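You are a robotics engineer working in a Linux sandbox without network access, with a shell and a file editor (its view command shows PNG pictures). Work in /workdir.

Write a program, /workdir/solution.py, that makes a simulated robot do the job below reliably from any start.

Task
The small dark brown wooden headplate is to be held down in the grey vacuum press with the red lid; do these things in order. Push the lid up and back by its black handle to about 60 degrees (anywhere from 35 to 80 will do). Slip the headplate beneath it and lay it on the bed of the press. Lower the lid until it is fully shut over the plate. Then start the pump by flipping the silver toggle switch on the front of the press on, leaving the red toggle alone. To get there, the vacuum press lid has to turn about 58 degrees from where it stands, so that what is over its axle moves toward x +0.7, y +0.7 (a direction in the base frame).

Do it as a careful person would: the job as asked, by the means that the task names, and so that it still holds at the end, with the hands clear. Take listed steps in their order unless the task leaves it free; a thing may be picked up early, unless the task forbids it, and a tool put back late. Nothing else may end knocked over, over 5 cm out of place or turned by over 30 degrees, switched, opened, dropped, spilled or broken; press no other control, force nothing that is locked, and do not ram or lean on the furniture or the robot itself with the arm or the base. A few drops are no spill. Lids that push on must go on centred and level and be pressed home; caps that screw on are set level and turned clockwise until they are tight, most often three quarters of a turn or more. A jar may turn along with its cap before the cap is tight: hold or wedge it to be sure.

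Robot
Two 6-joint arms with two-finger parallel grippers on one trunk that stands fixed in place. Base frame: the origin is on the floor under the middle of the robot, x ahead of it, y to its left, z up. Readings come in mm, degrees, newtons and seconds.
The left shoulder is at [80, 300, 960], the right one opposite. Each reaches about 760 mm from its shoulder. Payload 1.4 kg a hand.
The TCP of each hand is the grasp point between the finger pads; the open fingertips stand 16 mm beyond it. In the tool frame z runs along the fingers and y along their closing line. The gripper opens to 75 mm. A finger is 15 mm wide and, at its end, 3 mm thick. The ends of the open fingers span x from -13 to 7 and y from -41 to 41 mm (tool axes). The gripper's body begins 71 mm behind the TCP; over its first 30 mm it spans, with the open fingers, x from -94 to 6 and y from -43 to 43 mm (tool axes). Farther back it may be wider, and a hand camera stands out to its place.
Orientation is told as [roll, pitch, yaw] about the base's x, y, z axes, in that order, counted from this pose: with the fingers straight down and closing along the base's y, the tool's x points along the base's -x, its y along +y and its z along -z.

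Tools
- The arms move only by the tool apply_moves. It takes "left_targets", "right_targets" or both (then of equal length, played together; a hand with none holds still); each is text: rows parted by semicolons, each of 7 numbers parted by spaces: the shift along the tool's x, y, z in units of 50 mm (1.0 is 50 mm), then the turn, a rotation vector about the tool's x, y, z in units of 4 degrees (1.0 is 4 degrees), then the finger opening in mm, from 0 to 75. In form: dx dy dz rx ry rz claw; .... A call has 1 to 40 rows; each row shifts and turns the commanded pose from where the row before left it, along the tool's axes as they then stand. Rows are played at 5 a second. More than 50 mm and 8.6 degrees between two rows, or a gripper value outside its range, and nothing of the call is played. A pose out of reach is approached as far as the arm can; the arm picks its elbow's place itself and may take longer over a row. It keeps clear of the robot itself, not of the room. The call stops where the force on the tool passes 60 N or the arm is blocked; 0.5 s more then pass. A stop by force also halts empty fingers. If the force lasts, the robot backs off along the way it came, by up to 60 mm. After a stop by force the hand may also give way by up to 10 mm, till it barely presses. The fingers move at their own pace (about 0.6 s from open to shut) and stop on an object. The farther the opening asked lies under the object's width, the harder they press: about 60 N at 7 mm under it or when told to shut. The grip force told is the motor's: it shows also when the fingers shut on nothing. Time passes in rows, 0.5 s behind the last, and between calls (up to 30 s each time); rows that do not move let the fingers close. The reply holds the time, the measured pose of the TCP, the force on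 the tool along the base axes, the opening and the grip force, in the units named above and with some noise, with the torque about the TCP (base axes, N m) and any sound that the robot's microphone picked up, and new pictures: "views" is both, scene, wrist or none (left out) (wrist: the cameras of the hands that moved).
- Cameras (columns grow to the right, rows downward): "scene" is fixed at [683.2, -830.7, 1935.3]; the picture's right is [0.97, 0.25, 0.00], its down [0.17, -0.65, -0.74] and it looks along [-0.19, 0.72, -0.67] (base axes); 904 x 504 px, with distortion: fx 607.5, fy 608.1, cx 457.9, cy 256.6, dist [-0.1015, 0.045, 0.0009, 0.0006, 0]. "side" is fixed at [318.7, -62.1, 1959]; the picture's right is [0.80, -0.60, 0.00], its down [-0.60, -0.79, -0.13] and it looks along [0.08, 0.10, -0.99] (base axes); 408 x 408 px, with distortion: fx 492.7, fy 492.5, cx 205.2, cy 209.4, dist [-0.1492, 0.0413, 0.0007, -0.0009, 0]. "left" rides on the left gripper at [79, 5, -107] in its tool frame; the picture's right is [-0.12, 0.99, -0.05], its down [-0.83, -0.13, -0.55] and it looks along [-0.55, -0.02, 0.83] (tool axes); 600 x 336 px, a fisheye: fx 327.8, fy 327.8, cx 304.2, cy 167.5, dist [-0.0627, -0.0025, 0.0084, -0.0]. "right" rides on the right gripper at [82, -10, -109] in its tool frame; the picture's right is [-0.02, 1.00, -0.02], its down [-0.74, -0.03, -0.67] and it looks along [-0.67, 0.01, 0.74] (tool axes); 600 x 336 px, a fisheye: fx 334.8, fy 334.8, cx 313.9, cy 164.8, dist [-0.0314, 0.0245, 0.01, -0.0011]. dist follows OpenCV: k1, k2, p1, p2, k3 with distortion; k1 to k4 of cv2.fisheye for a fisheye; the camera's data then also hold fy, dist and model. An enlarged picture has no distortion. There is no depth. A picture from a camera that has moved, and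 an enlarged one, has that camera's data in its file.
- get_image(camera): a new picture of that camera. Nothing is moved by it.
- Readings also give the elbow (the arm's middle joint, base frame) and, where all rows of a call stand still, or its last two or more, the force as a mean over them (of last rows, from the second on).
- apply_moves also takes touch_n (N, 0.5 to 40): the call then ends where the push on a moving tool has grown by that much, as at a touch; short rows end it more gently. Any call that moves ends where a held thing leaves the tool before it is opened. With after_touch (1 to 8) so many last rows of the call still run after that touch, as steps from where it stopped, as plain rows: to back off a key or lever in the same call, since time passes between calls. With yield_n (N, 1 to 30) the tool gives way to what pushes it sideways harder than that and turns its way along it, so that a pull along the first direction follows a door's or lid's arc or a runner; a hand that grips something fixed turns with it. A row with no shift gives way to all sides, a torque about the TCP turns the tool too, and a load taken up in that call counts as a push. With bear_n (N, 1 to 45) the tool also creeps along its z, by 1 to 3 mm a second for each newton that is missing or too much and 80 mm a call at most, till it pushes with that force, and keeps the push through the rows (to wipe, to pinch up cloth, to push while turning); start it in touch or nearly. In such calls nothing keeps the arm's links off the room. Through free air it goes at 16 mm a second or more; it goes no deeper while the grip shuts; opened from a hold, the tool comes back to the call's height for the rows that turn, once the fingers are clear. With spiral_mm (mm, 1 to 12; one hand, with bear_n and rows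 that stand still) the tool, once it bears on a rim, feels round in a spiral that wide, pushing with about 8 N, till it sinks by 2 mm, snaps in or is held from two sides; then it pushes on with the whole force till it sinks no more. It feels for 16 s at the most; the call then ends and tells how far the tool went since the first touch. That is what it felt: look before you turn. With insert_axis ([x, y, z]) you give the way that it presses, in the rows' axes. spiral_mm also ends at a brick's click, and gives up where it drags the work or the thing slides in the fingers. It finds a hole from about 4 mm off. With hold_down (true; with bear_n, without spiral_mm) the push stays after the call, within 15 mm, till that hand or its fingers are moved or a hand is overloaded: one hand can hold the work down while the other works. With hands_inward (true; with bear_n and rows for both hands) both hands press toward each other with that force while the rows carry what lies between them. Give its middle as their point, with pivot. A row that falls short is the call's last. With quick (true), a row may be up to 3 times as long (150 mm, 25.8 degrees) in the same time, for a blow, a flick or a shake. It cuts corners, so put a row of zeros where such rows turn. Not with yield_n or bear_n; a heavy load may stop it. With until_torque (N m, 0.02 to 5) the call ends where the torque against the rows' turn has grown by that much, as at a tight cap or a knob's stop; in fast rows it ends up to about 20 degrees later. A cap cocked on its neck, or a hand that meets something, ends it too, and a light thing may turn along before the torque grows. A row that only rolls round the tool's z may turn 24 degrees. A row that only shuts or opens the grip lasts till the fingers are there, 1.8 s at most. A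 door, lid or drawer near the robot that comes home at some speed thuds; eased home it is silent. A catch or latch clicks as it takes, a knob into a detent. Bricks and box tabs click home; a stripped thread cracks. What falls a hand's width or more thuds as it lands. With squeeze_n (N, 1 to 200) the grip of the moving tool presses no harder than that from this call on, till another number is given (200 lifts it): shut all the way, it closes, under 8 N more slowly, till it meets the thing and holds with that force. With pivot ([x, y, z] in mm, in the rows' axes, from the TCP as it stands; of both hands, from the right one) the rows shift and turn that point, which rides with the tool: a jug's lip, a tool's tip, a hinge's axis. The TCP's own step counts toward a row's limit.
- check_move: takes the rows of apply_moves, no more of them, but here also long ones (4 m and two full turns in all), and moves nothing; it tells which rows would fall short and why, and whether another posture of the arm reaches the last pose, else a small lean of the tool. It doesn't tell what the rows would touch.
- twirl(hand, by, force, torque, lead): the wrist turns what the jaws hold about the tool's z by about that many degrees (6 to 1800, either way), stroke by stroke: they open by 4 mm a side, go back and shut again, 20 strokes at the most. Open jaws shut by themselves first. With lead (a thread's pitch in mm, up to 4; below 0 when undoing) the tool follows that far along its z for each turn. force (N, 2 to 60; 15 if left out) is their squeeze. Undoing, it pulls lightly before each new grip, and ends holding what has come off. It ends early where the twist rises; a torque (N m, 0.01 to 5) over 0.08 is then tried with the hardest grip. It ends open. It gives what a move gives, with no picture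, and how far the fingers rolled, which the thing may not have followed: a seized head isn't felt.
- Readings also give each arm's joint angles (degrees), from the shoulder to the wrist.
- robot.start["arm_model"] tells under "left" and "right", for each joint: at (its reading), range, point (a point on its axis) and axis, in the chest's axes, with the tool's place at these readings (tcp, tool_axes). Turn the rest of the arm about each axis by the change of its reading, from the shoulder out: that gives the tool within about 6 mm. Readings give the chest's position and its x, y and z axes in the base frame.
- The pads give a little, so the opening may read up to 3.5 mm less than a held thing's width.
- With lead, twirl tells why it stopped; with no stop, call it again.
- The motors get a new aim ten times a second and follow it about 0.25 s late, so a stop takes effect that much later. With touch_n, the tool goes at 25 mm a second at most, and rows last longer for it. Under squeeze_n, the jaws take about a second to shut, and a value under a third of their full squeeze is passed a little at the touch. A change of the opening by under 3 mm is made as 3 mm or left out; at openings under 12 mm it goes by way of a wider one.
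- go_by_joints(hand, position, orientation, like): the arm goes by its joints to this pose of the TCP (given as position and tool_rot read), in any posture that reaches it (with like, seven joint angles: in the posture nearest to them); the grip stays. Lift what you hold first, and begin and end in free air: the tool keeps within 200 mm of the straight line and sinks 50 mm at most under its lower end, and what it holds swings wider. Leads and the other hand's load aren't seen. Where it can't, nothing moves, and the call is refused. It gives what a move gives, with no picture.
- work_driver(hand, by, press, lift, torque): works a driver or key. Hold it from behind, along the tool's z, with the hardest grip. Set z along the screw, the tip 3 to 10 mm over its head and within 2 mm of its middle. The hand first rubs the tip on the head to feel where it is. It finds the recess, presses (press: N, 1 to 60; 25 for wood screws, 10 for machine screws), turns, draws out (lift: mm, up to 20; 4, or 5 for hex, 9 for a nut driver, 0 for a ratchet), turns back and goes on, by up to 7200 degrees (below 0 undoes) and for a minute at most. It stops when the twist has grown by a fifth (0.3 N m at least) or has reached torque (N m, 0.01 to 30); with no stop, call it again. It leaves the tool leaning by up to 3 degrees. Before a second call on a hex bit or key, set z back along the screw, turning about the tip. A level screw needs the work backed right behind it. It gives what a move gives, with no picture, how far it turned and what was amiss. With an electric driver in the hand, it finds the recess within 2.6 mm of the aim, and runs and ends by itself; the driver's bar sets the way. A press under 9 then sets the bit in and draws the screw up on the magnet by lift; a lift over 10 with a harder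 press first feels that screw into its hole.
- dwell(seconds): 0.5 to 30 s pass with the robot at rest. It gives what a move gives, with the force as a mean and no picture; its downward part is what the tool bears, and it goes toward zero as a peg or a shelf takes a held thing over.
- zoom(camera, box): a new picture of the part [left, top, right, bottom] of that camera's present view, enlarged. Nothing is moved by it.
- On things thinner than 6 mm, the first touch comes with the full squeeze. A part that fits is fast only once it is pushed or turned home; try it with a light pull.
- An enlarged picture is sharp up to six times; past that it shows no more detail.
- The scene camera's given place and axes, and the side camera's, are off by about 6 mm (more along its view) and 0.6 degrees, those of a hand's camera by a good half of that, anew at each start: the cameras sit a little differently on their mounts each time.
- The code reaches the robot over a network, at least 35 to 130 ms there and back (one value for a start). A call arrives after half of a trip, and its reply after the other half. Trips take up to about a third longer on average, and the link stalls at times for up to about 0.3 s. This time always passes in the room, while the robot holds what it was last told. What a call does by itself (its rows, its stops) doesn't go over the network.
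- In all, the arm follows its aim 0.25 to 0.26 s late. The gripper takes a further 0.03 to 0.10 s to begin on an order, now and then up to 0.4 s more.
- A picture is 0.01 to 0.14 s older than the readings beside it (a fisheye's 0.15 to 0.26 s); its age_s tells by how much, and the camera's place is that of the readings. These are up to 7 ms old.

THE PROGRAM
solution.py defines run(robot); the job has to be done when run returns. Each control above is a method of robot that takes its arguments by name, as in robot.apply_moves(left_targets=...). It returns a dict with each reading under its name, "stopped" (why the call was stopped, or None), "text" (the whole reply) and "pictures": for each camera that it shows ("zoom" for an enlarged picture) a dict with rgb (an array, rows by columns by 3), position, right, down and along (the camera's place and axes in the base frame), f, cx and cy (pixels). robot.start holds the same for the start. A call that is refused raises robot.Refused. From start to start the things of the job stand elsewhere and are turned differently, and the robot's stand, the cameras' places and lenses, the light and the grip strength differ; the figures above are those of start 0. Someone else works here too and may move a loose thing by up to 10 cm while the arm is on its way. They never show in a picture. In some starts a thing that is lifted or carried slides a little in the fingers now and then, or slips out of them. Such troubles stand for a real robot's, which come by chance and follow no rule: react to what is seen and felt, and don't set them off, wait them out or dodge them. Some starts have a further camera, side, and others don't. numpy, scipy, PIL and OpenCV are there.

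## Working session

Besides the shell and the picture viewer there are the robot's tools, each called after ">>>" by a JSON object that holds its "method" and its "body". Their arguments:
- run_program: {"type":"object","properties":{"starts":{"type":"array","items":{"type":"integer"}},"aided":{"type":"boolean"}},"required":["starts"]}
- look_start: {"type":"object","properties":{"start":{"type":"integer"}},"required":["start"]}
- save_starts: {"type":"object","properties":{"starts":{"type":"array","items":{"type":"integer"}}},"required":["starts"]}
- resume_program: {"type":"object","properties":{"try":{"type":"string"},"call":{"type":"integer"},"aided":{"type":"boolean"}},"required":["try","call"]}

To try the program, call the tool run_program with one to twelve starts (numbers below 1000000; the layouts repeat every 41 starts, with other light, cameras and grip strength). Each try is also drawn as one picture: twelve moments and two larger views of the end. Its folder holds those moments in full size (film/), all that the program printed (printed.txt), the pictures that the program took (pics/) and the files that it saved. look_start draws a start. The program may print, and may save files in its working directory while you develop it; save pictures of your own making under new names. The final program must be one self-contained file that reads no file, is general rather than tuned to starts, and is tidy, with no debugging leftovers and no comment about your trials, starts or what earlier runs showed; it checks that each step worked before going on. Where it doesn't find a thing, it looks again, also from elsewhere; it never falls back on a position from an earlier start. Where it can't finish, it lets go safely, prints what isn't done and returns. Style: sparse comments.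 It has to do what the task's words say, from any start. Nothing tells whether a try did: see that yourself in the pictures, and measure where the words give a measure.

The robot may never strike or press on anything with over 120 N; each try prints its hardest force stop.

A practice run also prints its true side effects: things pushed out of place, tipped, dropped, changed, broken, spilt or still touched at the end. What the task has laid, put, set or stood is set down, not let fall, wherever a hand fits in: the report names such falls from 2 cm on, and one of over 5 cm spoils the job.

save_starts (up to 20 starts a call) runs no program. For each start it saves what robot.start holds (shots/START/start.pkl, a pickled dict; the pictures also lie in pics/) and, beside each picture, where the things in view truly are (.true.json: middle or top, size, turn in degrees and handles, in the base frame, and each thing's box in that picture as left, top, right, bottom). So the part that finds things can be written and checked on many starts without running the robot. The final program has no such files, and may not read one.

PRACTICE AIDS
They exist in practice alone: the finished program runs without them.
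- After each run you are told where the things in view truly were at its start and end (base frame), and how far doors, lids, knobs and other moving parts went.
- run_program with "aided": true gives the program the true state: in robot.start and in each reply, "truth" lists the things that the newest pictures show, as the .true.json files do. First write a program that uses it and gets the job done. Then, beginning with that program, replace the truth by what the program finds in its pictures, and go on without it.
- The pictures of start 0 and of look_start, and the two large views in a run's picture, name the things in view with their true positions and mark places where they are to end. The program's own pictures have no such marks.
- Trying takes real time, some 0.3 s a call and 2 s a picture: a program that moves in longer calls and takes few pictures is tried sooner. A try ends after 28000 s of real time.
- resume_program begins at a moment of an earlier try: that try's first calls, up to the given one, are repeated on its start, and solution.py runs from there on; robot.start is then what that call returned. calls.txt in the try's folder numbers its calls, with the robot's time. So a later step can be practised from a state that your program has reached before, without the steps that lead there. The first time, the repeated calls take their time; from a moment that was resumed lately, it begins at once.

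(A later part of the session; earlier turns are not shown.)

```bash
cd /workdir && cat src/f_arm* src/g_cell*
```

```text
from e_see import *  # build

STIFFNESS = np.array([80, 80, 80, 10, 10, 10]) * 1000 * np.radians(1)**2
DOWN = np.diag([-1.0, 1.0, -1.0])


class Setback(Exception):
    """A step went wrong in a way that a new attempt may mend."""


def distance(a, b):
    """Difference of two poses in mm, a degree counting as one."""
    return np.linalg.norm(to_step(inv(a) @ b))


class Arm:
    """Moves one arm. Joint angles are the true ones, and poses are in the press frame."""

    def __init__(self, robot, hand, survey):
        self.robot, self.hand, self.survey = robot, hand, survey
        self.reading = robot.start
        self.chain = Chain(robot.start["arm_model"][hand], np.array(robot.start["chest position"]))
        self.limits = self.chain.low, self.chain.high
        self.aim = self.as_read()
        self.home = self.chain.solve(self.aim)[0]
        self.mount = inv(self.aim) @ View(robot.start["pictures"][hand]).pose
        self.gap, self.load, self.way_out = WIDE, None, None
        self.sightings, self.sighted_at = 0, self.home

    def read(self, name):
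        return self.reading[f"{self.hand}_{name}"]

    def as_read(self):
        rot = Rotation.from_euler("xyz", self.read("tool_rot"), degrees=True).as_matrix()
        return frame(rot @ DOWN, self.read("position"))

    def offsets(self, state=None):
        return self.survey.error((self.hand, "joints"), state)

    def joints(self):
        return self.chain.solve(self.as_read())[0] + self.offsets()

    def lens(self, state=None):
        return self.mount @ from_step(self.survey.error((self.hand, "lens"), state))

    def site(self, state=None):
        """The press in the chain's frame. The reading is taken to be nearly true at the first pose."""
        read, true = self.chain.tool([self.home, self.home + self.offsets(state)])[:, :3, 3]
        stand = from_step(self.survey.error((self.hand, "stand"), state))
        return frame(at=true) @ stand @ frame(at=-read) @ self.survey.press(state)

    def here(self):
        return inv(self.site()) @ self.chain.tool(self.joints())

    def solve(self, poses):
        self.chain.low = self.limits[0] + np.maximum(self.offsets(), 0)
        self.chain.high = self.limits[1] + np.minimum(self.offsets(), 0)
        return self.chain.solve(self.site() @ poses)

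    def balls(self):
        centres, radii = arm_balls(self.chain, self.joints(), hand_balls(self.lens(), WIDE, self.load))
        return carry(inv(self.site()), centres), radii

    def play(self, path, **options):
        poses = self.chain.tool(np.array(path) - self.offsets())
        rows = []
        for pose in poses:
            step = to_step(inv(self.aim) @ pose)
            parts = int(max(np.linalg.norm(step[:3]) / 40, np.linalg.norm(step[3:]) / 8)) + 1
            marks = [between(self.aim, pose, k / parts) for k in range(parts + 1)]
            for a, b in zip(marks, marks[1:]):
                row = np.r_[to_step(inv(a) @ b) / [50, 50, 50, 4, 4, 4], self.gap]
                rows.append(" ".join(f"{x:.5f}" for x in row))
            self.aim = pose
        for first in range(0, len(rows), 40):
            targets = {f"{self.hand}_targets": ";".join(rows[first:first + 40])}
            self.reading = self.robot.apply_moves(**targets, **options)
            if self.reading["stopped"]:
                self.aim = self.as_read()
                raise Setback(f"the {self.hand} arm was stopped: {self.reading['stopped']}")

    def grip(self, gap, squeeze=None):
        self.gap = gap
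        options = {"squeeze_n": squeeze} if squeeze else {}
        row = f"0 0 0 0 0 0 {gap}"
        self.reading = self.robot.apply_moves(**{f"{self.hand}_targets": f"{row};{row}"}, **options)
        return self.read("finger_gap")

    def pause(self, seconds=0.5):
        self.reading = self.robot.dwell(seconds=seconds)

    def follow(self, path):
        """Plays a path that begins where the arm stands."""
        self.aim = self.as_read()
        self.play(path)

    def line(self, pose, step=12.0):
        here = self.here()
        parts = int(distance(here, pose) / step) + 1
        self.follow(self.solve(np.array([between(here, pose, (k + 1) / parts) for k in range(parts)]))[0])

    def settle(self, pose, tolerance=1.8):
        """Goes straight to a pose in free air, and takes out what friction leaves of the way."""
        self.line(pose)
        added = 0.0
        for _ in range(4):
            miss = distance(self.here(), pose)
            if miss < tolerance or added + miss > 20:
                break
            added += miss
            self.line(pose)
        if distance(self.here(), pose) > tolerance + 4:
            raise Setback(f"the {self.hand} hand is held up")

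    def lead(self, q, force):
        """How far the soft joints must be aimed ahead to push with a force, and the give in mm."""
        points = self.chain.tool(q + 0.01 * np.eye(7, 6))[:, :3, 3]
        slope = (points[:6] - points[6]) @ self.site()[:3, :3] / 0.01
        ahead = slope @ force / STIFFNESS
        return ahead, ahead @ slope

    def push(self, q, force):
        aim = np.clip(q + self.lead(q, force)[0], self.chain.low + 1, self.chain.high - 1)
        aim[2] = max(aim[2], 6 - self.chain.crook)
        start = self.chain.solve(self.aim)[0] + self.offsets()
        self.play(np.linspace(start, aim, int(Space.length([start, aim]) / 12) + 2)[1:])

    def drive(self, poses, contact, stride, most, pushes=None, bearing=0.0, finish=0.0):
        """Moves a load along poses, raising the push till the point in contact keeps up. Tells the share done."""
        path, points = self.solve(poses)[0], carry(poses, contact)
        ways = unit(np.gradient(points, axis=0))
        pushes = ways if pushes is None else pushes
        marks = np.r_[0, np.cumsum(np.linalg.norm(np.diff(points, axis=0), axis=1))]
        holding = self.read("finger_gap") > 2.5
        force, goal, before = 0.0, None, 0.0
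        for _ in range(60):
            point = carry(self.here(), contact)
            n = np.linalg.norm(points - point, axis=1).argmin()
            done = marks[n] + (point - points[n]) @ ways[n]
            if force > most or np.linalg.norm(point - points[n]) > 25 or (holding and self.read("finger_gap") < 2):
                break
            if done > marks[-1] - (6 if finish else 2.5):
                if finish:
                    self.push(path[-1], (max(force, 0) + finish) * pushes[-1])
                break
            if goal is not None:
                give = max(self.lead(path[n], pushes[n])[1] @ ways[n], 1.0)
                change = np.clip(0.7 * (marks[goal] - done) / give, -4, 4)
                force += max(change, 0.8) if done < before + 1 else change
            goal, before = min(np.searchsorted(marks, done + stride), len(marks) - 1), done
            self.push(path[goal], force * pushes[goal] - bearing * EZ)
        self.relax()
        return done / marks[-1]

    def relax(self):
        """Takes the aim back to where the arm is, so that nothing springs when the grip opens."""
        self.push(self.joints(), np.zeros(3))

    def withdraw(self):
        """Leaves a place of contact by way_out, a shift in the tool frame."""
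        pose, self.way_out = self.here() @ frame(at=self.way_out), None
        self.line(pose)
from f_arm import *  # build

REST = np.array([0.0, -30.0, 105.0, 75.0, 0.0, 0.0])


class Cell:
    """What is known of the press, the plate and the arms, and the means to look and to get about."""

    def __init__(self, robot):
        self.robot, self.survey = robot, Survey()
        self.arms = [Arm(robot, hand, self.survey) for hand in HANDS]
        pictures = robot.start["pictures"]
        self.cameras = {name: View(pictures[name]) for name in ("side", "scene") if name in pictures}
        self.lid, self.lid_doubt = 0.0, 3.0
        self.plate = None
        self.viewpoints = []

    def mask_arms(self, view, arms):
        for arm in arms:
            centres, radii = arm.balls()
            for centre, radius in zip(carry(inv(view.pose) @ self.survey.press(), centres), radii):
                view.hide(centre[None], radius[None] + 8)
        return view

    def fixed_view(self, camera, point=(0, 0, 0), radius=300):
        """An enlarged picture, and the press's pose in it as a function of the survey's state."""
        whole = self.cameras[camera]
        seen = carry(inv(whole.pose) @ self.survey.press(), point)
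        half = np.minimum(whole.focal[0] * radius / max(seen[2], 300), whole.size / 2)
        centre = np.clip(whole.pixels(seen), half, whole.size - half)
        box = [int(x) for x in np.r_[centre - half, centre + half]]
        view = self.mask_arms(View(self.robot.zoom(camera=camera, box=box)["pictures"]["zoom"]), self.arms)
        return view, lambda state: inv(view.pose @ from_step(self.survey.error(camera, state))) @ self.survey.press(state)

    def hand_view(self, arm):
        arm.pause()
        view = View(self.robot.get_image(camera=arm.hand)["pictures"][arm.hand])
        q = arm.joints() - arm.offsets()
        self.survey.loosen(arm.hand, 0.1 + min(Space.length([q, arm.sighted_at]) / 300, 1))
        arm.sighted_at = q
        self.mask_hand(arm, view)
        return view, lambda state: inv(arm.chain.tool(q + arm.offsets(state)) @ arm.lens(state)) @ arm.site(state)

    def mask_hand(self, arm, view):
        """Checks how the camera sits by the outline of the open fingers, and masks the gripper."""
        body = np.array([(x, y, -72) for x in (-90, 0) for y in range(-60, 61, 30)])
        view.hide(carry(inv(arm.lens()), body), np.full(len(body), 11.0))
        fingers = finger_solids(arm.read("finger_gap"))
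        if arm.gap == WIDE and arm.sightings < 4:
            modes = self.survey.modes(lambda state: inv(arm.lens(state)))
            fit = Fit(view, fingers, [], lambda p: {"hand": inv(arm.lens(self.survey.state + modes @ p))}, 6)
            if fit.share > 0.55:
                self.survey.learn(modes, fit)
        for finger in fingers:
            corners = finger.corners
            dense = np.linspace(corners, np.roll(corners, -1, 0), 6, axis=1).reshape(-1, 3)
            outline = view.pixels(carry(inv(arm.lens()), dense[6:-6])).round().astype(np.int32)
            cv2.fillPoly(view.hidden, [outline], 255)
            cv2.polylines(view.hidden, [outline], True, 255, 13)

    def look(self, source, *where):
        """Takes a picture with an arm or a fixed camera, and lays the press over it."""
        view, pose = self.hand_view(source) if source in self.arms else self.fixed_view(source, *where)
        for wide in (1, 3):
            modes = self.survey.modes(pose)

            def place(p):
                press = pose(self.survey.state + wide * modes @ p[:6])
                return {"press": press, "lid": press @ lid_frame(self.lid + wide * self.lid_doubt * p[6])}

            fit = Fit(view, PRESS_SOLIDS + LID_SOLIDS, BACKDROP, place, 7)
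            if fit.share > 0.55 and fit.found.sum() > 30:
                self.survey.cov += (wide**2 - 1) * modes @ modes.T
                self.survey.learn(wide * modes, fit)
                count, share = fit.support(LID_SOLIDS)
                if count > 20 and share > 0.5:
                    self.lid += wide * self.lid_doubt * fit.p[6]
                    self.lid_doubt = max(wide * self.lid_doubt * np.sqrt(fit.spread[6, 6]), 0.4)
                if source in self.arms:
                    source.sightings += 1
                break
        return view, pose

    def trace(self, sight, solid, pose, doubt):
        """Fits one solid, expected at a pose in the press frame, in a picture that was looked at."""
        view, press_pose = sight
        modes = self.survey.modes(press_pose)

        def place(p):
            press = press_pose(self.survey.state + modes @ p[:6])
            return {"press": press, "lid": press @ lid_frame(self.lid), solid.part: press @ pose @ from_step(p[6:] * doubt)}

        fit = Fit(view, [solid], FIXTURES, place, 12)
        return fit, modes, pose @ from_step(fit.p[6:] * doubt)

    def spot_plate(self, sight):
        """Seeks the plate on the bench and on the bed in one picture. Tells whether it was seen."""
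        view, press_pose = sight
        press = press_pose(self.survey.state)
        poses = {"press": press, "lid": press @ lid_frame(self.lid)}
        spots = plate_spots(view, poses, False) + plate_spots(view, poses, True)
        doubt, best = np.array([7, 7, 0, 0, 0, 6]), None
        for spot in spots + ([] if self.plate is None else [self.plate]):
            fit, modes, pose = self.trace(sight, PLATE_SOLID, spot, doubt)
            sure = (np.sqrt(np.diag(fit.spread)[6:]) * doubt).max() < 5
            if sure and fit.share > 0.65 and fit.found.sum() >= 15 and (not best or fit.score > best[0].score):
                best = fit, modes, pose
        if best:
            self.survey.learn(best[1], best[0])
            self.plate = best[2]
        return bool(best)

    def space(self, arm, gap=WIDE, load=None, slack=0.0, lid=None, spare=()):
        """The room as an arm has to mind it, but for the spared boxes."""
        site = arm.site()
        fixed = [box for box in ROOM_BOXES + RIM_BOXES + [PUMP_BOX, LITTER_BOX] if box not in spare]
        moving = [box for box in (LID_BOX, DIAPHRAGM_BOX, HANDLE_BOX) if box not in spare]
        boxes = [(site, fixed), (site @ lid_frame(self.lid if lid is None else lid), moving)]
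        return Space(arm.chain, hand_balls(arm.lens(), gap, load, slack), boxes)

    def travel(self, arm, goal, allowed=None):
        """Takes an arm to joint angles on a clear way, the other arm resting."""
        other = self.arms[1 - self.arms.index(arm)]
        if goal is not REST:
            self.rest(other)
        space = self.space(arm, max(arm.gap, arm.read("finger_gap")), arm.load)
        centres, radii = other.balls()
        space.other = carry(arm.site(), centres), radii
        for margin in (28, 18) if arm.sightings > 1 else (45, 32):
            path = space.route(arm.joints(), goal, margin, allowed)
            if path is not None:
                return arm.follow(path[1:])
        raise Setback(f"no clear way for the {arm.hand} arm")

    def rest(self, arm):
        if np.abs(arm.joints() - REST).max() > 8:
            self.travel(arm, REST)

    def go(self, arm, pose, allowed=None, gap=None):
        if gap not in (None, arm.gap):
            if gap > arm.gap and self.space(arm, gap).clearance(arm.joints()) < 15:
                self.rest(arm)
            arm.grip(gap)
        self.travel(arm, arm.solve(pose)[0], allowed)

    def look_at(self, arm, point, ranges=(220, 290, 360), heights=(25, 40, 55)):
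        """Looks at a point with a hand's camera, from a place that was not used before."""
        far, height, around, roll = grid(ranges, heights, range(-110, 111, 20), range(0, 360, 30))
        rot = turn(2, around) @ turn(1, 90 + height)
        eyes = point - far[:, None] * rot[..., 2]
        cameras = frame(rot @ turn(2, roll) @ turn(0, -9), eyes)
        poses = cameras @ inv(arm.lens())
        origin = frame(at=-np.asarray(point, float))
        free = cast(FIXTURES, {"press": origin, "lid": origin @ lid_frame(self.lid)}, -rot[..., 2])[0] > far
        cost = np.where(free, np.linalg.norm(arm.solve(poses)[0] - arm.joints(), axis=1) / 80, np.inf)
        for eye in self.viewpoints[-3:]:
            cost += np.maximum(180 - np.linalg.norm(eyes - eye, axis=1), 0) / 50
        _, n = choose(arm, cost, [(self.space(arm), poses, 30 if arm.sightings > 1 else 50)])
        if n is None:
            raise Setback(f"the {arm.hand} hand has no place to look from")
        self.viewpoints.append(eyes[n])
        self.go(arm, poses[n], gap=WIDE)
        return self.look(arm)

    def calibrate(self, arm):
        for _ in range(5):
            if arm.sightings > 1:
                return
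            self.look_at(arm, (-140, 60, 30))
        raise Setback(f"the {arm.hand} camera doesn't find the press")


def grid(*axes):
    return [a.ravel() for a in np.meshgrid(*[np.array(axis, float) for axis in axes], indexing="ij")]


def rate(arm, cost, stages, only_best=False):
    """Costs of candidates. Each stage is a space, a pose for every candidate and the clearance that
    it needs. Being near a limit or an obstacle adds to the cost; what can't be done costs infinity."""
    joints, spare = np.zeros((len(stages), len(cost), 6)), np.full(len(cost), 12.0)
    alive = np.flatnonzero(np.isfinite(cost))
    for q, (space, poses, _) in zip(joints, stages):
        q[alive], left = arm.solve(poses[alive])
        spare[alive] = np.minimum(spare[alive], left)
        alive = alive[left > 1.5]
        alive = alive[space.usable(q[alive])]
    cost, total = cost + (12 - spare) / 5, np.full(len(cost), np.inf)
    alive = alive[np.argsort(cost[alive])]
    for first in range(0, len(alive), 150):
        batch = alive[first:first + 150]
        if only_best and cost[batch[0]] >= total.min():
            break
        room = np.full(len(batch), 14.0)
        for q, (space, _, need) in zip(joints, stages):
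            keep = room >= 0
            room[keep] = np.minimum(room[keep], space.clearance(q[batch[keep]]) - need)
        total[batch] = np.where(room >= 0, cost[batch] + (14 - room) / 4, np.inf)
    return total


def choose(arm, cost, stages):
    """Cost and index of the best candidate; the index is None if there is none."""
    total = rate(arm, cost, stages, True)
    return (total.min(), total.argmin()) if np.isfinite(total).any() else (np.inf, None)
```

```bash
cd /workdir && cat src/h_plan*
```

```text
from g_cell import *  # build

PINCHING = np.array([EZ, EX, EY])
POINTING = turn(1, 90)


class Stroke:
    """A planned swing of a hinged part. The hand may turn on the rod as it goes."""

    def __init__(self, hold, arm, angles, along, twists, cost):
        self.hold, self.arm, self.angles, self.along, self.twists, self.cost = hold, arm, angles, along, twists, cost

    def poses(self, shares):
        angle, roll, swivel = (a + np.asarray(shares, float) * (b - a) for a, b in (self.angles, *self.twists))
        return self.hold.pose(angle, self.along, roll, swivel)


class Hold:
    """A way to move a hinged part by a rod, which lies along the y of the frame rod. The hand rolls
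    about the rod and swivels about one of its own axes; contact and retreat are in the tool frame."""

    start, axis, retreat = PINCHING, 1, np.array([0, 0, -40.0])
    gap, squeeze, spare = 0, None, []

    def __init__(self, cell):
        self.cell = cell

    def part(self, angle):
        return lid_frame(angle)

    def space(self, arm, angle, gap):
        return self.cell.space(arm, gap, slack=7, lid=angle, spare=self.spare)

    def cost(self, angle, poses):
        return np.zeros(len(poses))

    def pushes(self, poses):
        """Directions to push in; None is along the way."""
        return None

    def pose(self, angle, along, roll, swivel):
        rot = turn(1, roll) @ self.start @ turn(self.axis, swivel)
        return self.part(angle) @ self.rod @ frame(rot, np.multiply.outer(along, EY) - rot @ self.contact)

    def stages(self, arm, angle, poses, free):
        """What must be clear while the rod is held, and (free) while the hand comes or goes."""
        space = self.space(arm, angle, self.gap if free else min(self.gap, 10))
        near = 0 if self.squeeze else 0.15
        return [(space, poses @ frame(at=back * self.retreat), 10) for back in ((near, 0.5, 1) if free else (near,))]

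    def plan(self, arm, start, end):
        along, roll, swivel = grid(self.places, range(0, 360, 5), range(0, 360, 6))
        last = self.pose(end, along, roll, swivel)
        cost = self.cost(end, last)
        rolled, swivelled = grid(range(-60, 61, 6), range(-60, 61, 6))
        best = None
        for _ in range(3):
            last_cost, n = choose(arm, cost, self.stages(arm, end, last, True))
            if n is None or (best and last_cost > best.cost):
                break
            stages, first_cost = [], 0
            for share in (0, 0.25, 0.5, 0.75):
                angle = start + share * (end - start)
                poses = self.pose(angle, along[n], roll[n] + (1 - share) * rolled, swivel[n] + (1 - share) * swivelled)
                stages += self.stages(arm, angle, poses, share == 0)
                first_cost = np.maximum(first_cost, self.cost(angle, poses))
            first_cost, m = choose(arm, first_cost + np.hypot(rolled, swivelled) / 40, stages)
            if m is not None and (not best or last_cost + first_cost < best.cost):
                twists = (roll[n] + rolled[m], roll[n]), (swivel[n] + swivelled[m], swivel[n])
                best = Stroke(self, arm, (start, end), along[n], twists, last_cost + first_cost)
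            cost[(last[:, :3, :3] * last[n, :3, :3]).sum((1, 2)) > 2.6] = np.inf
        return best


class HandlePinch(Hold):
    rod, places, contact = frame(at=BAR), range(-18, 19, 6), np.array([0, 0, 4.0])
    gap, squeeze, spare = 24, 25, [HANDLE_BOX]

    def cost(self, angle, poses):
        posts = carry(lid_frame(angle), [(BAR[0], y, z) for y in (-POST, POST) for z in (40, 48, 56, 62)])
        room = finger_distance(carry(inv(poses), posts), self.gap).min(-1) - 3.6
        return np.where(room > 2.5, np.maximum(9 - room, 0) / 3, np.inf)


class HandlePush(Hold):
    """The shut fingertips push the bar end on, which reaches farther than a pinch."""

    rod, places, contact = frame(at=BAR), range(-24, 25, 12), np.array([-1.5, 0, 21.5])
    start, axis, spare = POINTING, 0, [HANDLE_BOX]

    def cost(self, angle, poses):
        slant = np.abs(poses[:, 1, 2])
        leverage = unit(poses[:, :3, 2] * [1, 0, 1]) @ lid_frame(angle + 10)[:3, 2]
        cost = 2 * slant + 12 * (0.8 - leverage).clip(0) + np.abs(carry(poses, self.contact)[:, 1]) / 40
        return np.where((slant < 0.8) & (leverage > 0.5), cost, np.inf)

    def pushes(self, poses):
        return unit(poses[:, :3, 2] * [1, 0.5, 1])


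class EdgePress(Hold):
    """The backs of the shut fingers bear on the lid's upper front edge."""

    rod, places = shift(-LID_HALF[0], 0, LID_TOP), (-135, -105, -75, 75, 105, 135)
    start, axis, contact, retreat = POINTING, 0, np.array([7, 0, -6.0]), np.array([-30.0, 0, 0])

    def cost(self, angle, poses):
        leverage = -poses[:, :3, 0] @ lid_frame(angle)[:3, 2]
        return np.where(leverage > 0.55, 2 * np.abs(poses[:, 1, 2]) + 6 * (0.9 - leverage).clip(0), np.inf)

    def pushes(self, poses):
        return poses[:, :3, 0]


class LeverPinch(Hold):
    rod, places, contact = frame(turn(2, 90)), (21,), np.array([0, 0, 8.0])
    gap, squeeze = 28, 20

    def part(self, angle):
        return lever_frame(angle)

    def space(self, arm, angle, gap):
        return self.cell.space(arm, gap, slack=6, spare=[PUMP_BOX, LITTER_BOX])

    def cost(self, angle, poses):
        return 2 * np.abs(poses[:, 2, 1]) + 2 * (1 - poses[:, 0, 2])


def plate_grips():
    """Tool poses in the plate's frame that take it by its long sides, and their costs."""
    end, along, lean = grid((0, 180), range(-48, 49, 16), range(-40, 73, 8))
    rot = turn(1, 180 - lean)
    tips = rot @ FINGER_OUTLINE[5:7].T
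    at = np.c_[along - 8 * rot[:, 0, 2], 0 * along, 3.5 - PLATE_HALF[2] - tips[:, 2].min(1)]
    return frame(turn(2, end)) @ frame(rot, at), (along / 32)**2 + (lean / 60)**2


GRIPS, GRIP_COSTS = plate_grips()
HOVER = shift(0, 0, 44)
Move = collections.namedtuple("Move", "cost arm grip goal sliding")


def lowering(cell, arm, poses, load=None):
    """Stages for setting the fingers, and a load, down on a floor from above."""
    spare = [LITTER_BOX]
    return [(cell.space(arm, WIDE, None, 1000, spare=spare), poses, 7),
            (cell.space(arm, WIDE, load, spare=spare + [BENCH_BOX] + [BODY_BOX] * (load is not None)), poses, 5),
            (cell.space(arm, WIDE, load, spare=spare), shift(0, 0, 22) @ poses, 6),
            (cell.space(arm, WIDE, load, spare=spare), HOVER @ poses, 8)]


def plan_laying(cell, arm, grip):
    """Cost and tool pose for laying the plate, held so, as near the middle of the bed as the arm gets."""
    x, y, yaw, tip = grid(range(-60, 13, 12), range(-90, 91, 18), range(0, 360, 10), (0, -6, 6))
    plates = frame(turn(2, yaw) @ turn(1, tip), np.c_[x, y, 0 * x])
    reach = np.abs(plates[:, :3, :3]) @ PLATE_HALF
    plates[:, 2, 3] = reach[:, 2]
    poses = plates @ grip
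    keep = (np.abs(np.c_[x, y]) + reach[:, :2] <= BED_HALF).all(1) & (poses[:, 0, 2] > -0.1)
    poses, cost = poses[keep], (np.hypot(x, y) / 16 + np.abs(tip) / 2)[keep]
    cost, n = choose(arm, cost, lowering(cell, arm, poses, inv(grip)))
    return cost, None if n is None else poses[n]


def taking_costs(cell, arm, plates, grip_costs):
    """Table of what each grip costs with the plate at each pose."""
    costs = np.full((len(plates), len(GRIPS)), np.inf)
    tried = np.isfinite(grip_costs)
    poses = (plates[:, None] @ GRIPS[tried]).reshape(-1, 4, 4)
    rated = rate(arm, np.tile(grip_costs[tried], len(plates)), lowering(cell, arm, poses))
    costs[:, tried] = rated.reshape(len(plates), tried.sum())
    return costs


def bench_spots(plate, turns):
    """Poses on the bench, on the plate's side of the press, to which it could be moved."""
    x, y, yaw = grid(range(-150, 101, 25), range(236, 321, 14), turns)
    rot = turn(2, yaw + heading(plate))
    reach = np.abs(rot) @ PLATE_HALF
    fits = (x - reach[:, 0] > -195) & (y + reach[:, 1] < 360) & (y - reach[:, 1] > 204)
    return frame(rot, np.c_[x, y * np.sign(plate[1, 3]), 0 * x + BENCH_Z + PLATE_HALF[2]])[fits]


def plan_sliding(cell, arm, goal):
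    """Cost and tool pose, in the plate's frame, for sliding the plate to goal under the shut fingertips."""
    along, yaw, pitch, roll = grid((-40, -20, 0, 20, 40), range(-120, 121, 10), range(25, 91, 8), range(0, 360, 30))
    rot = turn(2, yaw) @ turn(1, 90 + pitch) @ turn(2, roll)
    tips = carry(frame(rot), [(x, y, 15.5) for x in (-5.5, 7) for y in (-2, 2)])
    lowest = tips[np.arange(len(tips)), tips[..., 2].argmin(1)]
    poses = frame(rot, carry(cell.plate, np.c_[along, 0 * along, 0 * along + PLATE_HALF[2]]) - lowest)
    space = cell.space(arm, 0, slack=14, spare=[LITTER_BOX])
    way = goal[:3, 3] - cell.plate[:3, 3]
    stages = [(space, up @ frame(at=share * way) @ poses, 14) for share in (0, 0.5, 1) for up in (np.eye(4), HOVER)]
    cost, n = choose(arm, np.abs(along) / 30 + np.abs(pitch - 55) / 30, stages)
    return cost, None if n is None else inv(cell.plate) @ poses[n]


def plan_plate(cell):
    """The next move: onto the bed (no goal), or first to a place on the bench from where that can be done."""
    laying, taking, moves = {}, {}, []
    for arm in cell.arms:
        laying[arm] = np.tile([plan_laying(cell, arm, grip)[0] for grip in GRIPS[:len(GRIPS) // 2]], 2)
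        taking[arm] = taking_costs(cell, arm, cell.plate[None], GRIP_COSTS)[0]
        total = taking[arm] + laying[arm]
        moves.append(Move(total.min(), arm, GRIPS[total.argmin()], None, False))

    def onward(spots):
        costs = [taking_costs(cell, arm, spots, GRIP_COSTS + laying[arm]).min(1) for arm in cell.arms]
        return np.min(costs, 0) + np.linalg.norm(spots[:, :3, 3] - cell.plate[:3, 3], axis=1) / 150

    if min(move.cost for move in moves) > 11:
        spots = bench_spots(cell.plate, range(-105, 106, 15))
        later = onward(spots)
        spots, later = spots[np.argsort(later)[:60]], np.sort(later)[:60]
        for arm in cell.arms:
            total = taking_costs(cell, arm, spots, taking[arm]) + later[:, None]
            spot, grip = np.unravel_index(total.argmin(), total.shape)
            moves.append(Move(total.min() + 6, arm, GRIPS[grip], spots[spot], False))
    if min(move.cost for move in moves) > 17:
        spots = bench_spots(cell.plate, [0])
        nearer = np.min([taking_costs(cell, arm, spots, GRIP_COSTS).min(1) for arm in cell.arms], 0) + 14
        later = np.minimum(onward(spots), nearer)
        later[np.linalg.norm(spots[:, :3, 3] - cell.plate[:3, 3], axis=1) < 25] = np.inf
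        for spot, arm in itertools.product(np.argsort(later)[:3], cell.arms):
            cost, pose = plan_sliding(cell, arm, spots[spot])
            moves.append(Move(cost + later[spot] + 11, arm, pose, spots[spot], True))
    best = min(moves, key=lambda move: move.cost)
    return best if np.isfinite(best.cost) else None
```

```bash
cd /workdir && cat src/i_job* src/z_dbg* mk
```

```text
from h_plan import *  # build

OPEN_AIM, OPEN_LEAST, SHUT = 58, 36.0, 1.2


class Unfinished(Exception):
    """The job can't be taken any further."""


class Job(Cell):
    def attempts(self, count, step, failure):
        """Repeats a step, which tells whether its end is reached, and backs off after each setback."""
        for _ in range(count):
            try:
                if step():
                    return
            except Setback as setback:
                print(f"Trying again: {setback}.")
                self.back_off()
        raise Unfinished(failure)

    def back_off(self):
        for arm in self.arms:
            try:
                if arm.way_out is not None:
                    arm.relax()
                    if arm.load is None and arm.gap == 0 and arm.read("finger_gap") > 2:
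                        arm.grip(min(arm.read("finger_gap") + 14, WIDE))
                    arm.withdraw()
            except Setback:
                continue

    def find_press(self):
        views = list(self.cameras.values())
        for attempt in range(3):
            self.survey.guess = np.eye(4)
            height = self.arms[0].chain.base[2]
            score, pose = max((search_press(self.mask_arms(view, self.arms), height) for view in views),
                              key=lambda found: found[0])
            if score > 30:
                self.survey.guess = pose
                self.survey_lid()
                return
            for arm in self.arms:
                arm.line(shift(-40, 0, 80) @ arm.here())
            views = [View(self.robot.get_image(camera=name)["pictures"][name]) for name in self.cameras]
        raise Unfinished("the press was not found")

    def survey_lid(self):
        for camera in self.cameras:
            self.look(camera, (0, 0, self.lid), 280)

    def raise_hands(self):
        for arm in self.arms:
            here, space = arm.here(), self.space(arm)
            ways = np.array([(x, y, 70) for x in (0, -30, -70, 30) for y in (0, -40, 40)], float)
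            path = arm.solve(frame(at=np.multiply.outer(np.linspace(0.15, 1, 7), ways)) @ here)[0]
            room = np.minimum(space.clearance(path), 35).sum(0) - np.linalg.norm(ways, axis=1) / 4
            arm.follow(path[:, room.argmax()])
        return True

    def best_stroke(self, hold, start, ends):
        for end in ends:
            strokes = [stroke for stroke in (hold(self).plan(arm, start, end) for arm in self.arms) if stroke]
            if strokes:
                return min(strokes, key=lambda stroke: stroke.cost - min(stroke.arm.sightings, 2))
        return None

    def swing(self, hold, ends, start=None, **drive):
        """Swings the lid, or the lever from start, to the first of the ends that is in reach. Gives the arm used."""
        for _ in range(3):
            stroke = self.best_stroke(hold, max(self.lid, 0) if start is None else start, ends)
            if stroke is None:
                return None
            if stroke.arm.sightings > 1:
                break
            self.calibrate(stroke.arm)
        arm, hold = stroke.arm, stroke.hold
        if arm.gap != WIDE:
            arm.grip(hold.gap)
        self.go(arm, stroke.poses(0) @ frame(at=hold.retreat), gap=hold.gap)
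        for back in (1, 0.45):
            arm.settle(stroke.poses(0) @ frame(at=back * hold.retreat), 1 + 2 * back)
            arm.way_out = hold.retreat
            self.look(arm)
            if start is None:
                stroke.angles = (max(self.lid, 0), stroke.angles[1])
        if hold.squeeze:
            arm.settle(stroke.poses(0))
            if not 3 < arm.grip(0, hold.squeeze) < 14:
                raise Setback("the fingers missed their hold")
        else:
            arm.settle(stroke.poses(0) @ frame(at=0.15 * hold.retreat), 1.3)
            arm.line(stroke.poses(0))
        arm.aim = arm.as_read()
        self.lid_doubt = 8.0 if start is None else self.lid_doubt
        poses = stroke.poses(np.linspace(0, 1, 80))
        share = arm.drive(poses, hold.contact, pushes=hold.pushes(poses), **drive)
        if start is None:
            self.lid, self.lid_doubt = stroke.angles[0] + share * (stroke.angles[1] - stroke.angles[0]), 2.0
        if hold.squeeze:
            arm.grip(hold.gap)
        arm.withdraw()
        return arm

    def swing_lid(self, hold, ends, **drive):
        arm = self.swing(hold, ends, stride=16, most=45, **drive)
        if arm:
            self.look(arm)
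            self.survey_lid()
        return arm

    def open_lid(self):
        ends = [end for end in (OPEN_AIM, 55, 52, 49, 46, 44, 42, 40, 38, 37) if end > self.lid + 3.5 * (self.lid > OPEN_LEAST)]
        if self.lid > OPEN_AIM - 6:
            return True
        if self.lid < 18:
            self.swing_lid(HandlePinch, (OPEN_AIM, 36, 32, 28, 24, 21))
            return False
        return not self.swing_lid(HandlePush, ends) and self.lid > OPEN_LEAST

    def shut_lid(self):
        if self.lid < SHUT:
            return True
        if self.lid > 40 or not self.swing_lid(HandlePinch, [0], finish=6):
            self.swing_lid(EdgePress, [min(self.lid - 10, 24)])
        return False

    def find_plate(self):
        """Looks for the plate with the fixed cameras, then with the hands from several places."""
        for arm in self.arms:
            self.rest(arm)
        for camera in self.cameras:
            if self.spot_plate(self.look(camera, (0, 120, -50), 290)):
                return
        for point in ((-70, 275, -100), (-20, 0, 15), (90, 275, -100), (-70, 275, -100), (0, -275, -100), (-20, 0, 15)):
            for arm in sorted(self.arms, key=lambda arm: np.linalg.norm(carry(arm.site(), point) - arm.chain.base)):
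                try:
                    self.calibrate(arm)
                    if self.spot_plate(self.look_at(arm, point)):
                        return
                    break
                except Setback:
                    continue
        raise Unfinished("the headplate was not found")

    def on_bed(self):
        return self.plate[2, 3] > 0

    def load_plate(self):
        for arm in self.arms:
            if arm.load is not None:
                return self.lay(arm, None)
        self.find_plate()
        if self.on_bed():
            return True
        move = plan_plate(self)
        if move is None:
            raise Unfinished("the headplate is out of reach")
        arm = move.arm
        if arm.sightings < 2:
            self.calibrate(arm)
            return False
        planned = self.plate
        self.go(arm, HOVER @ planned @ move.grip, gap=0 if move.sliding else WIDE)
        for height in (HOVER, shift(0, 0, 22)):
            arm.settle(height @ self.plate @ move.grip, 2.5)
            self.check_plate(self.look(arm), planned)
        pose = self.plate @ move.grip
        arm.way_out = HOVER[:3, 3] @ pose[:3, :3]
        if move.sliding:
            return self.slide(arm, pose, move.goal)
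        arm.settle(shift(0, 0, 14) @ pose, 1.5)
        arm.settle(pose)
        if abs(arm.grip(0, 40) - 2 * PLATE_HALF[1]) > 7:
            raise Setback("the fingers missed the headplate")
        arm.load = inv(arm.here()) @ self.plate
        arm.load[1, 3] = 0
        arm.withdraw()
        return self.lay(arm, move.goal)

    def check_plate(self, sight, planned):
        fit, modes, pose = self.trace(sight, PLATE_SOLID, self.plate, np.array([5, 5, 0, 0, 0, 3]))
        if fit.share < 0.5 or fit.found.sum() < 12 or distance(pose, planned) > 18:
            raise Setback("the headplate is not where it was")
        self.survey.learn(modes, fit)
        self.plate = pose

    def slide(self, arm, pose, goal):
        arm.settle(shift(0, 0, 5) @ pose)
        arm.line(pose)
        arm.push(arm.solve(pose)[0], -6 * EZ)
        way = np.multiply.outer(np.linspace(0, 1, 60), goal[:3, 3] - self.plate[:3, 3])
        arm.drive(frame(at=way) @ pose, 15 * EZ, 20, 14, bearing=6)
        arm.withdraw()
        return False

    def check_load(self, arm):
        """Sees whether the plate is still held, and how it sits in the fingers."""
        view, press_pose = self.hand_view(arm)
        if arm.read("finger_gap") < 2 * PLATE_HALF[1] - 8:
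            arm.load = None
            raise Setback("the headplate slipped out of the fingers")
        press, doubt = press_pose(self.survey.state), np.array([5, 0.7, 3, 1.5, 5, 1])
        poses = {"press": press, "lid": press @ lid_frame(self.lid)}
        fit = Fit(view, [PLATE_SOLID], FIXTURES,
                  lambda p: {**poses, "plate": inv(arm.lens()) @ arm.load @ from_step(p * doubt)}, 6)
        if fit.share > 0.5 and fit.found.sum() > 12:
            arm.load = arm.load @ from_step(fit.p * doubt)

    def lay(self, arm, goal):
        """Sets the plate down at a goal on the bench or, with none, on the bed."""
        self.check_load(arm)
        for _ in range(3):
            load = arm.load
            pose = plan_laying(self, arm, inv(load))[1] if goal is None else goal @ inv(load)
            if pose is None:
                goal, pose = self.plate, self.plate @ inv(load)
            self.go(arm, HOVER @ pose, lambda tools: (tools @ load)[:, 2, 2] > 0.85)
            self.check_load(arm)
            if distance(load, arm.load) < 5:
                break
        arm.settle(HOVER @ pose, 3)
        arm.way_out = HOVER[:3, 3] @ pose[:3, :3]
        arm.settle(shift(0, 0, 10) @ pose, 3)
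        arm.line(shift(0, 0, -3) @ pose, 4)
        arm.push(arm.solve(shift(0, 0, -3) @ pose)[0], -2 * EZ)
        self.plate, arm.load = pose @ load, None
        arm.relax()
        arm.grip(WIDE)
        arm.withdraw()
        return False

    def lever_is_up(self, arm):
        for _ in range(3):
            sight = self.look_at(arm, PUMP - 20 * EX, (190, 230), (10, 25))
            down, up = (self.trace(sight, LEVER_SOLID, lever_frame(angle), np.array([0.5, 0.5, 0.5, 0, 2, 0]))[0].share
                        for angle in (-THROW, THROW))
            if abs(up - down) > 0.15:
                return up > down
        return False

    def start_pump(self):
        arm = self.swing(LeverPinch, [THROW], -THROW, stride=6, most=30, finish=2)
        return bool(arm) and self.lever_is_up(arm)

    def leave(self):
        self.back_off()
        for arm in self.arms:
            self.rest(arm)
        return True


def run(robot):
    job = Job(robot)
    try:
        job.find_press()
        job.attempts(2, job.raise_hands, "the hands are stuck")
        job.attempts(8, job.open_lid, "the lid is not open")
        job.attempts(14, job.load_plate, "the headplate is not on the bed")
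        job.attempts(8, job.shut_lid, "the lid is not shut")
        job.attempts(4, job.start_pump, "the pump is not on")
        print("Done: the headplate is in the shut press and the pump is on.")
    except Unfinished as reason:
        print(f"Not done: {reason}.")
    job.attempts(3, job.leave, "")
import pickle,time,traceback,sys
np.set_printoptions(precision=1,suppress=True,linewidth=200)
_F=open('dbg.txt','w');_S={'n':0,'calls':0,'clock':0,'T':{},'P':None,'job':None,'pics':[]}
def _log(*a): print('%3d %5.1f'%(_S['calls'],_S['clock']),*a,file=_F,flush=True)
def _truth():
    T=_S['T']
    if not T: return ''
    o=''
    if 'vacuum press lid' in T: o+=' [lid %.1f'%T['vacuum press lid']['now']
    if 'vacuum press pump switch' in T: o+=' sw %.0f'%T['vacuum press pump switch']['now']
    if 'walnut headplate' in T and _S['P'] is not None:
        p=T['walnut headplate'];L=inv(_S['P'])@frame(turn(2,p['yaw']),p['centre']);o+=' pl %s %.0f'%(L[:3,3],heading(L))
    return o+']'
class _Robot:
    def __init__(s,r):
        s.r=r;s.start=r.start;s.Refused=r.Refused
        if 'truth' in r.start:
            T=_S['T']={t['name']:t for t in r.start['truth']}
            L=T['vacuum press lid'];a=unit(L['axis']);R=np.array([[a[1],a[0],0],[-a[0],a[1],0],[0,0,1]]);_S['P']=frame(R,np.array(L['pivot'])-R@HINGE)
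    def __getattr__(s,name):
        def call(**k):
            r=getattr(s.r,name)(**k);_S['calls']+=1;_S['clock']=r.get('clock',_S['clock'])
            _S['T'].update({t['name']:t for t in r.get('truth',[])})
            ex=[l for l in r['text'].split('\n') if l and not l.startswith(('left_','right_','chest','clock','left joints','right joints'))]
            if ex and name in('apply_moves','dwell'): _log('   TEXT',ex)
            if name=='apply_moves':
                h='left' if 'left_targets' in k else 'right'
                if np.linalg.norm(r[h+'_ft_force'])>28: _log('   FORCE',r[h+'_ft_force'])
            return r
        return call
_fit=Fit.__init__
def _fit2(s,view,traced,others,place,count,*a,**k):
    _fit(s,view,traced,others,place,count,*a,**k);kind=traced[0].part
    who=sys._getframe(1).f_code.co_name
    if who=='search_press' or (kind=='plate' and sys._getframe(2).f_code.co_name=='spot_plate' and s.share<.4): return
    if not hasattr(view,'dbg'):
        _S['n']+=1;view.n=_S['n'];view.dbg=(255*(view.rgb[...,::-1]/255.)**.7).astype(np.uint8).copy()
    _log('   fit',view.n,kind,'%.2f'%s.share,int(s.found.sum()),'|p| %.1f'%np.linalg.norm(s.p))
    if s.outline is not None:
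        for p,f in zip(view.pixels(s.outline.placed(place(s.p))),s.found): cv2.circle(view.dbg,tuple((p*16).astype(int)),14,((0,255,0) if kind=='press' else (255,255,0)) if f else (255,0,255),-1,cv2.LINE_AA,4)
    cv2.imwrite('f%03d.jpg'%view.n,view.dbg)
Fit.__init__=_fit2
def _wrap(cls,name,before=None,after=None):
    f=getattr(cls,name,None)
    if f is None: return
    def g(s,*a,**k):
        if before: before(s,*a,**k)
        try: r=f(s,*a,**k)
        except Setback as e:
            if name=='settle' or name=='play': _log('  !!',e,to_step(inv(a[0])@s.here()) if name=='settle' else '')
            raise
        if after: after(s,r,*a,**k)
        return r
    setattr(cls,name,g)
_wrap(Arm,'settle',after=lambda s,r,p,*a,**k:_log('  settle',p[:3,3],'miss',to_step(inv(p)@s.here())))
_wrap(Arm,'push',after=lambda s,r,q,f:_log('    push',f,'at',s.here()[:3,3],'off',(s.here()-inv(s.site())@s.chain.tool(q))[:3,3],'F',np.array(s.read('ft_force'))@s.site()[:3,:3],s.read('finger_gap'),_truth()))
_wrap(Arm,'grip',after=lambda s,r,*a,**k:_log('  grip',a,r))
_wrap(Cell,'travel',after=lambda s,r,arm,*a,**k:_log('  travel',arm.hand,arm.here()[:3,3],arm.joints().round(),_truth()))
def _b(s,src,*a,**k): _S['was']=src.here() if src in s.arms else None
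_wrap(Cell,'look',_b,lambda s,r,src,*a,**k:_log('  look',getattr(src,'hand',src),'lid %.1f/%.1f'%(s.lid,s.lid_doubt),'' if _S['was'] is None else ('jump',(src.here()-_S['was'])[:3,3],src.offsets()),_truth()))
for _n in('spot_plate','check_plate'): _wrap(Job,_n,after=lambda s,r,*a,**k:_log('  plate',r,None if s.plate is None else (s.plate[:3,3],round(heading(s.plate),1).item()),_truth()))
def _b2(s,arm,*a): _S['was']=arm.load
_wrap(Job,'check_load',_b2,lambda s,r,arm,*a:_log('  load',to_step(inv(_S['was'])@arm.load),(arm.here()@arm.load)[:3,3],_truth()))
_wrap(Job,'best_stroke',after=lambda s,r,*a,**k:_log(' stroke',a[0].__name__,r and (r.arm.hand,np.array(r.angles),float(r.along),np.ravel(r.twists),round(float(r.cost),1))))
for _n in('raise_hands','open_lid','load_plate','shut_lid','start_pump','leave','back_off'): _wrap(Job,_n,lambda s,*a,_n=_n:_log(_n.upper(),'cpu %.0f'%time.process_time(),_truth()))
_pp=plan_plate
def plan_plate(c,*a):
    m=_pp(c,*a);_log(' plan',m and (round(float(m.cost),1),m.arm.hand,m.grip[:3,3],m.grip[:3,2],None if m.goal is None else (m.goal[:3,3],round(heading(m.goal))),m[4:]));return m
_run=run
def run(robot):
    try: _run(_Robot(robot))
    except Exception: traceback.print_exc(file=_F);_F.flush();raise
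    _log('END cpu %.0f'%time.process_time())
python build.py a_geom b_kin c_model d_fit e_see f_arm g_cell h_plan i_job $1
```

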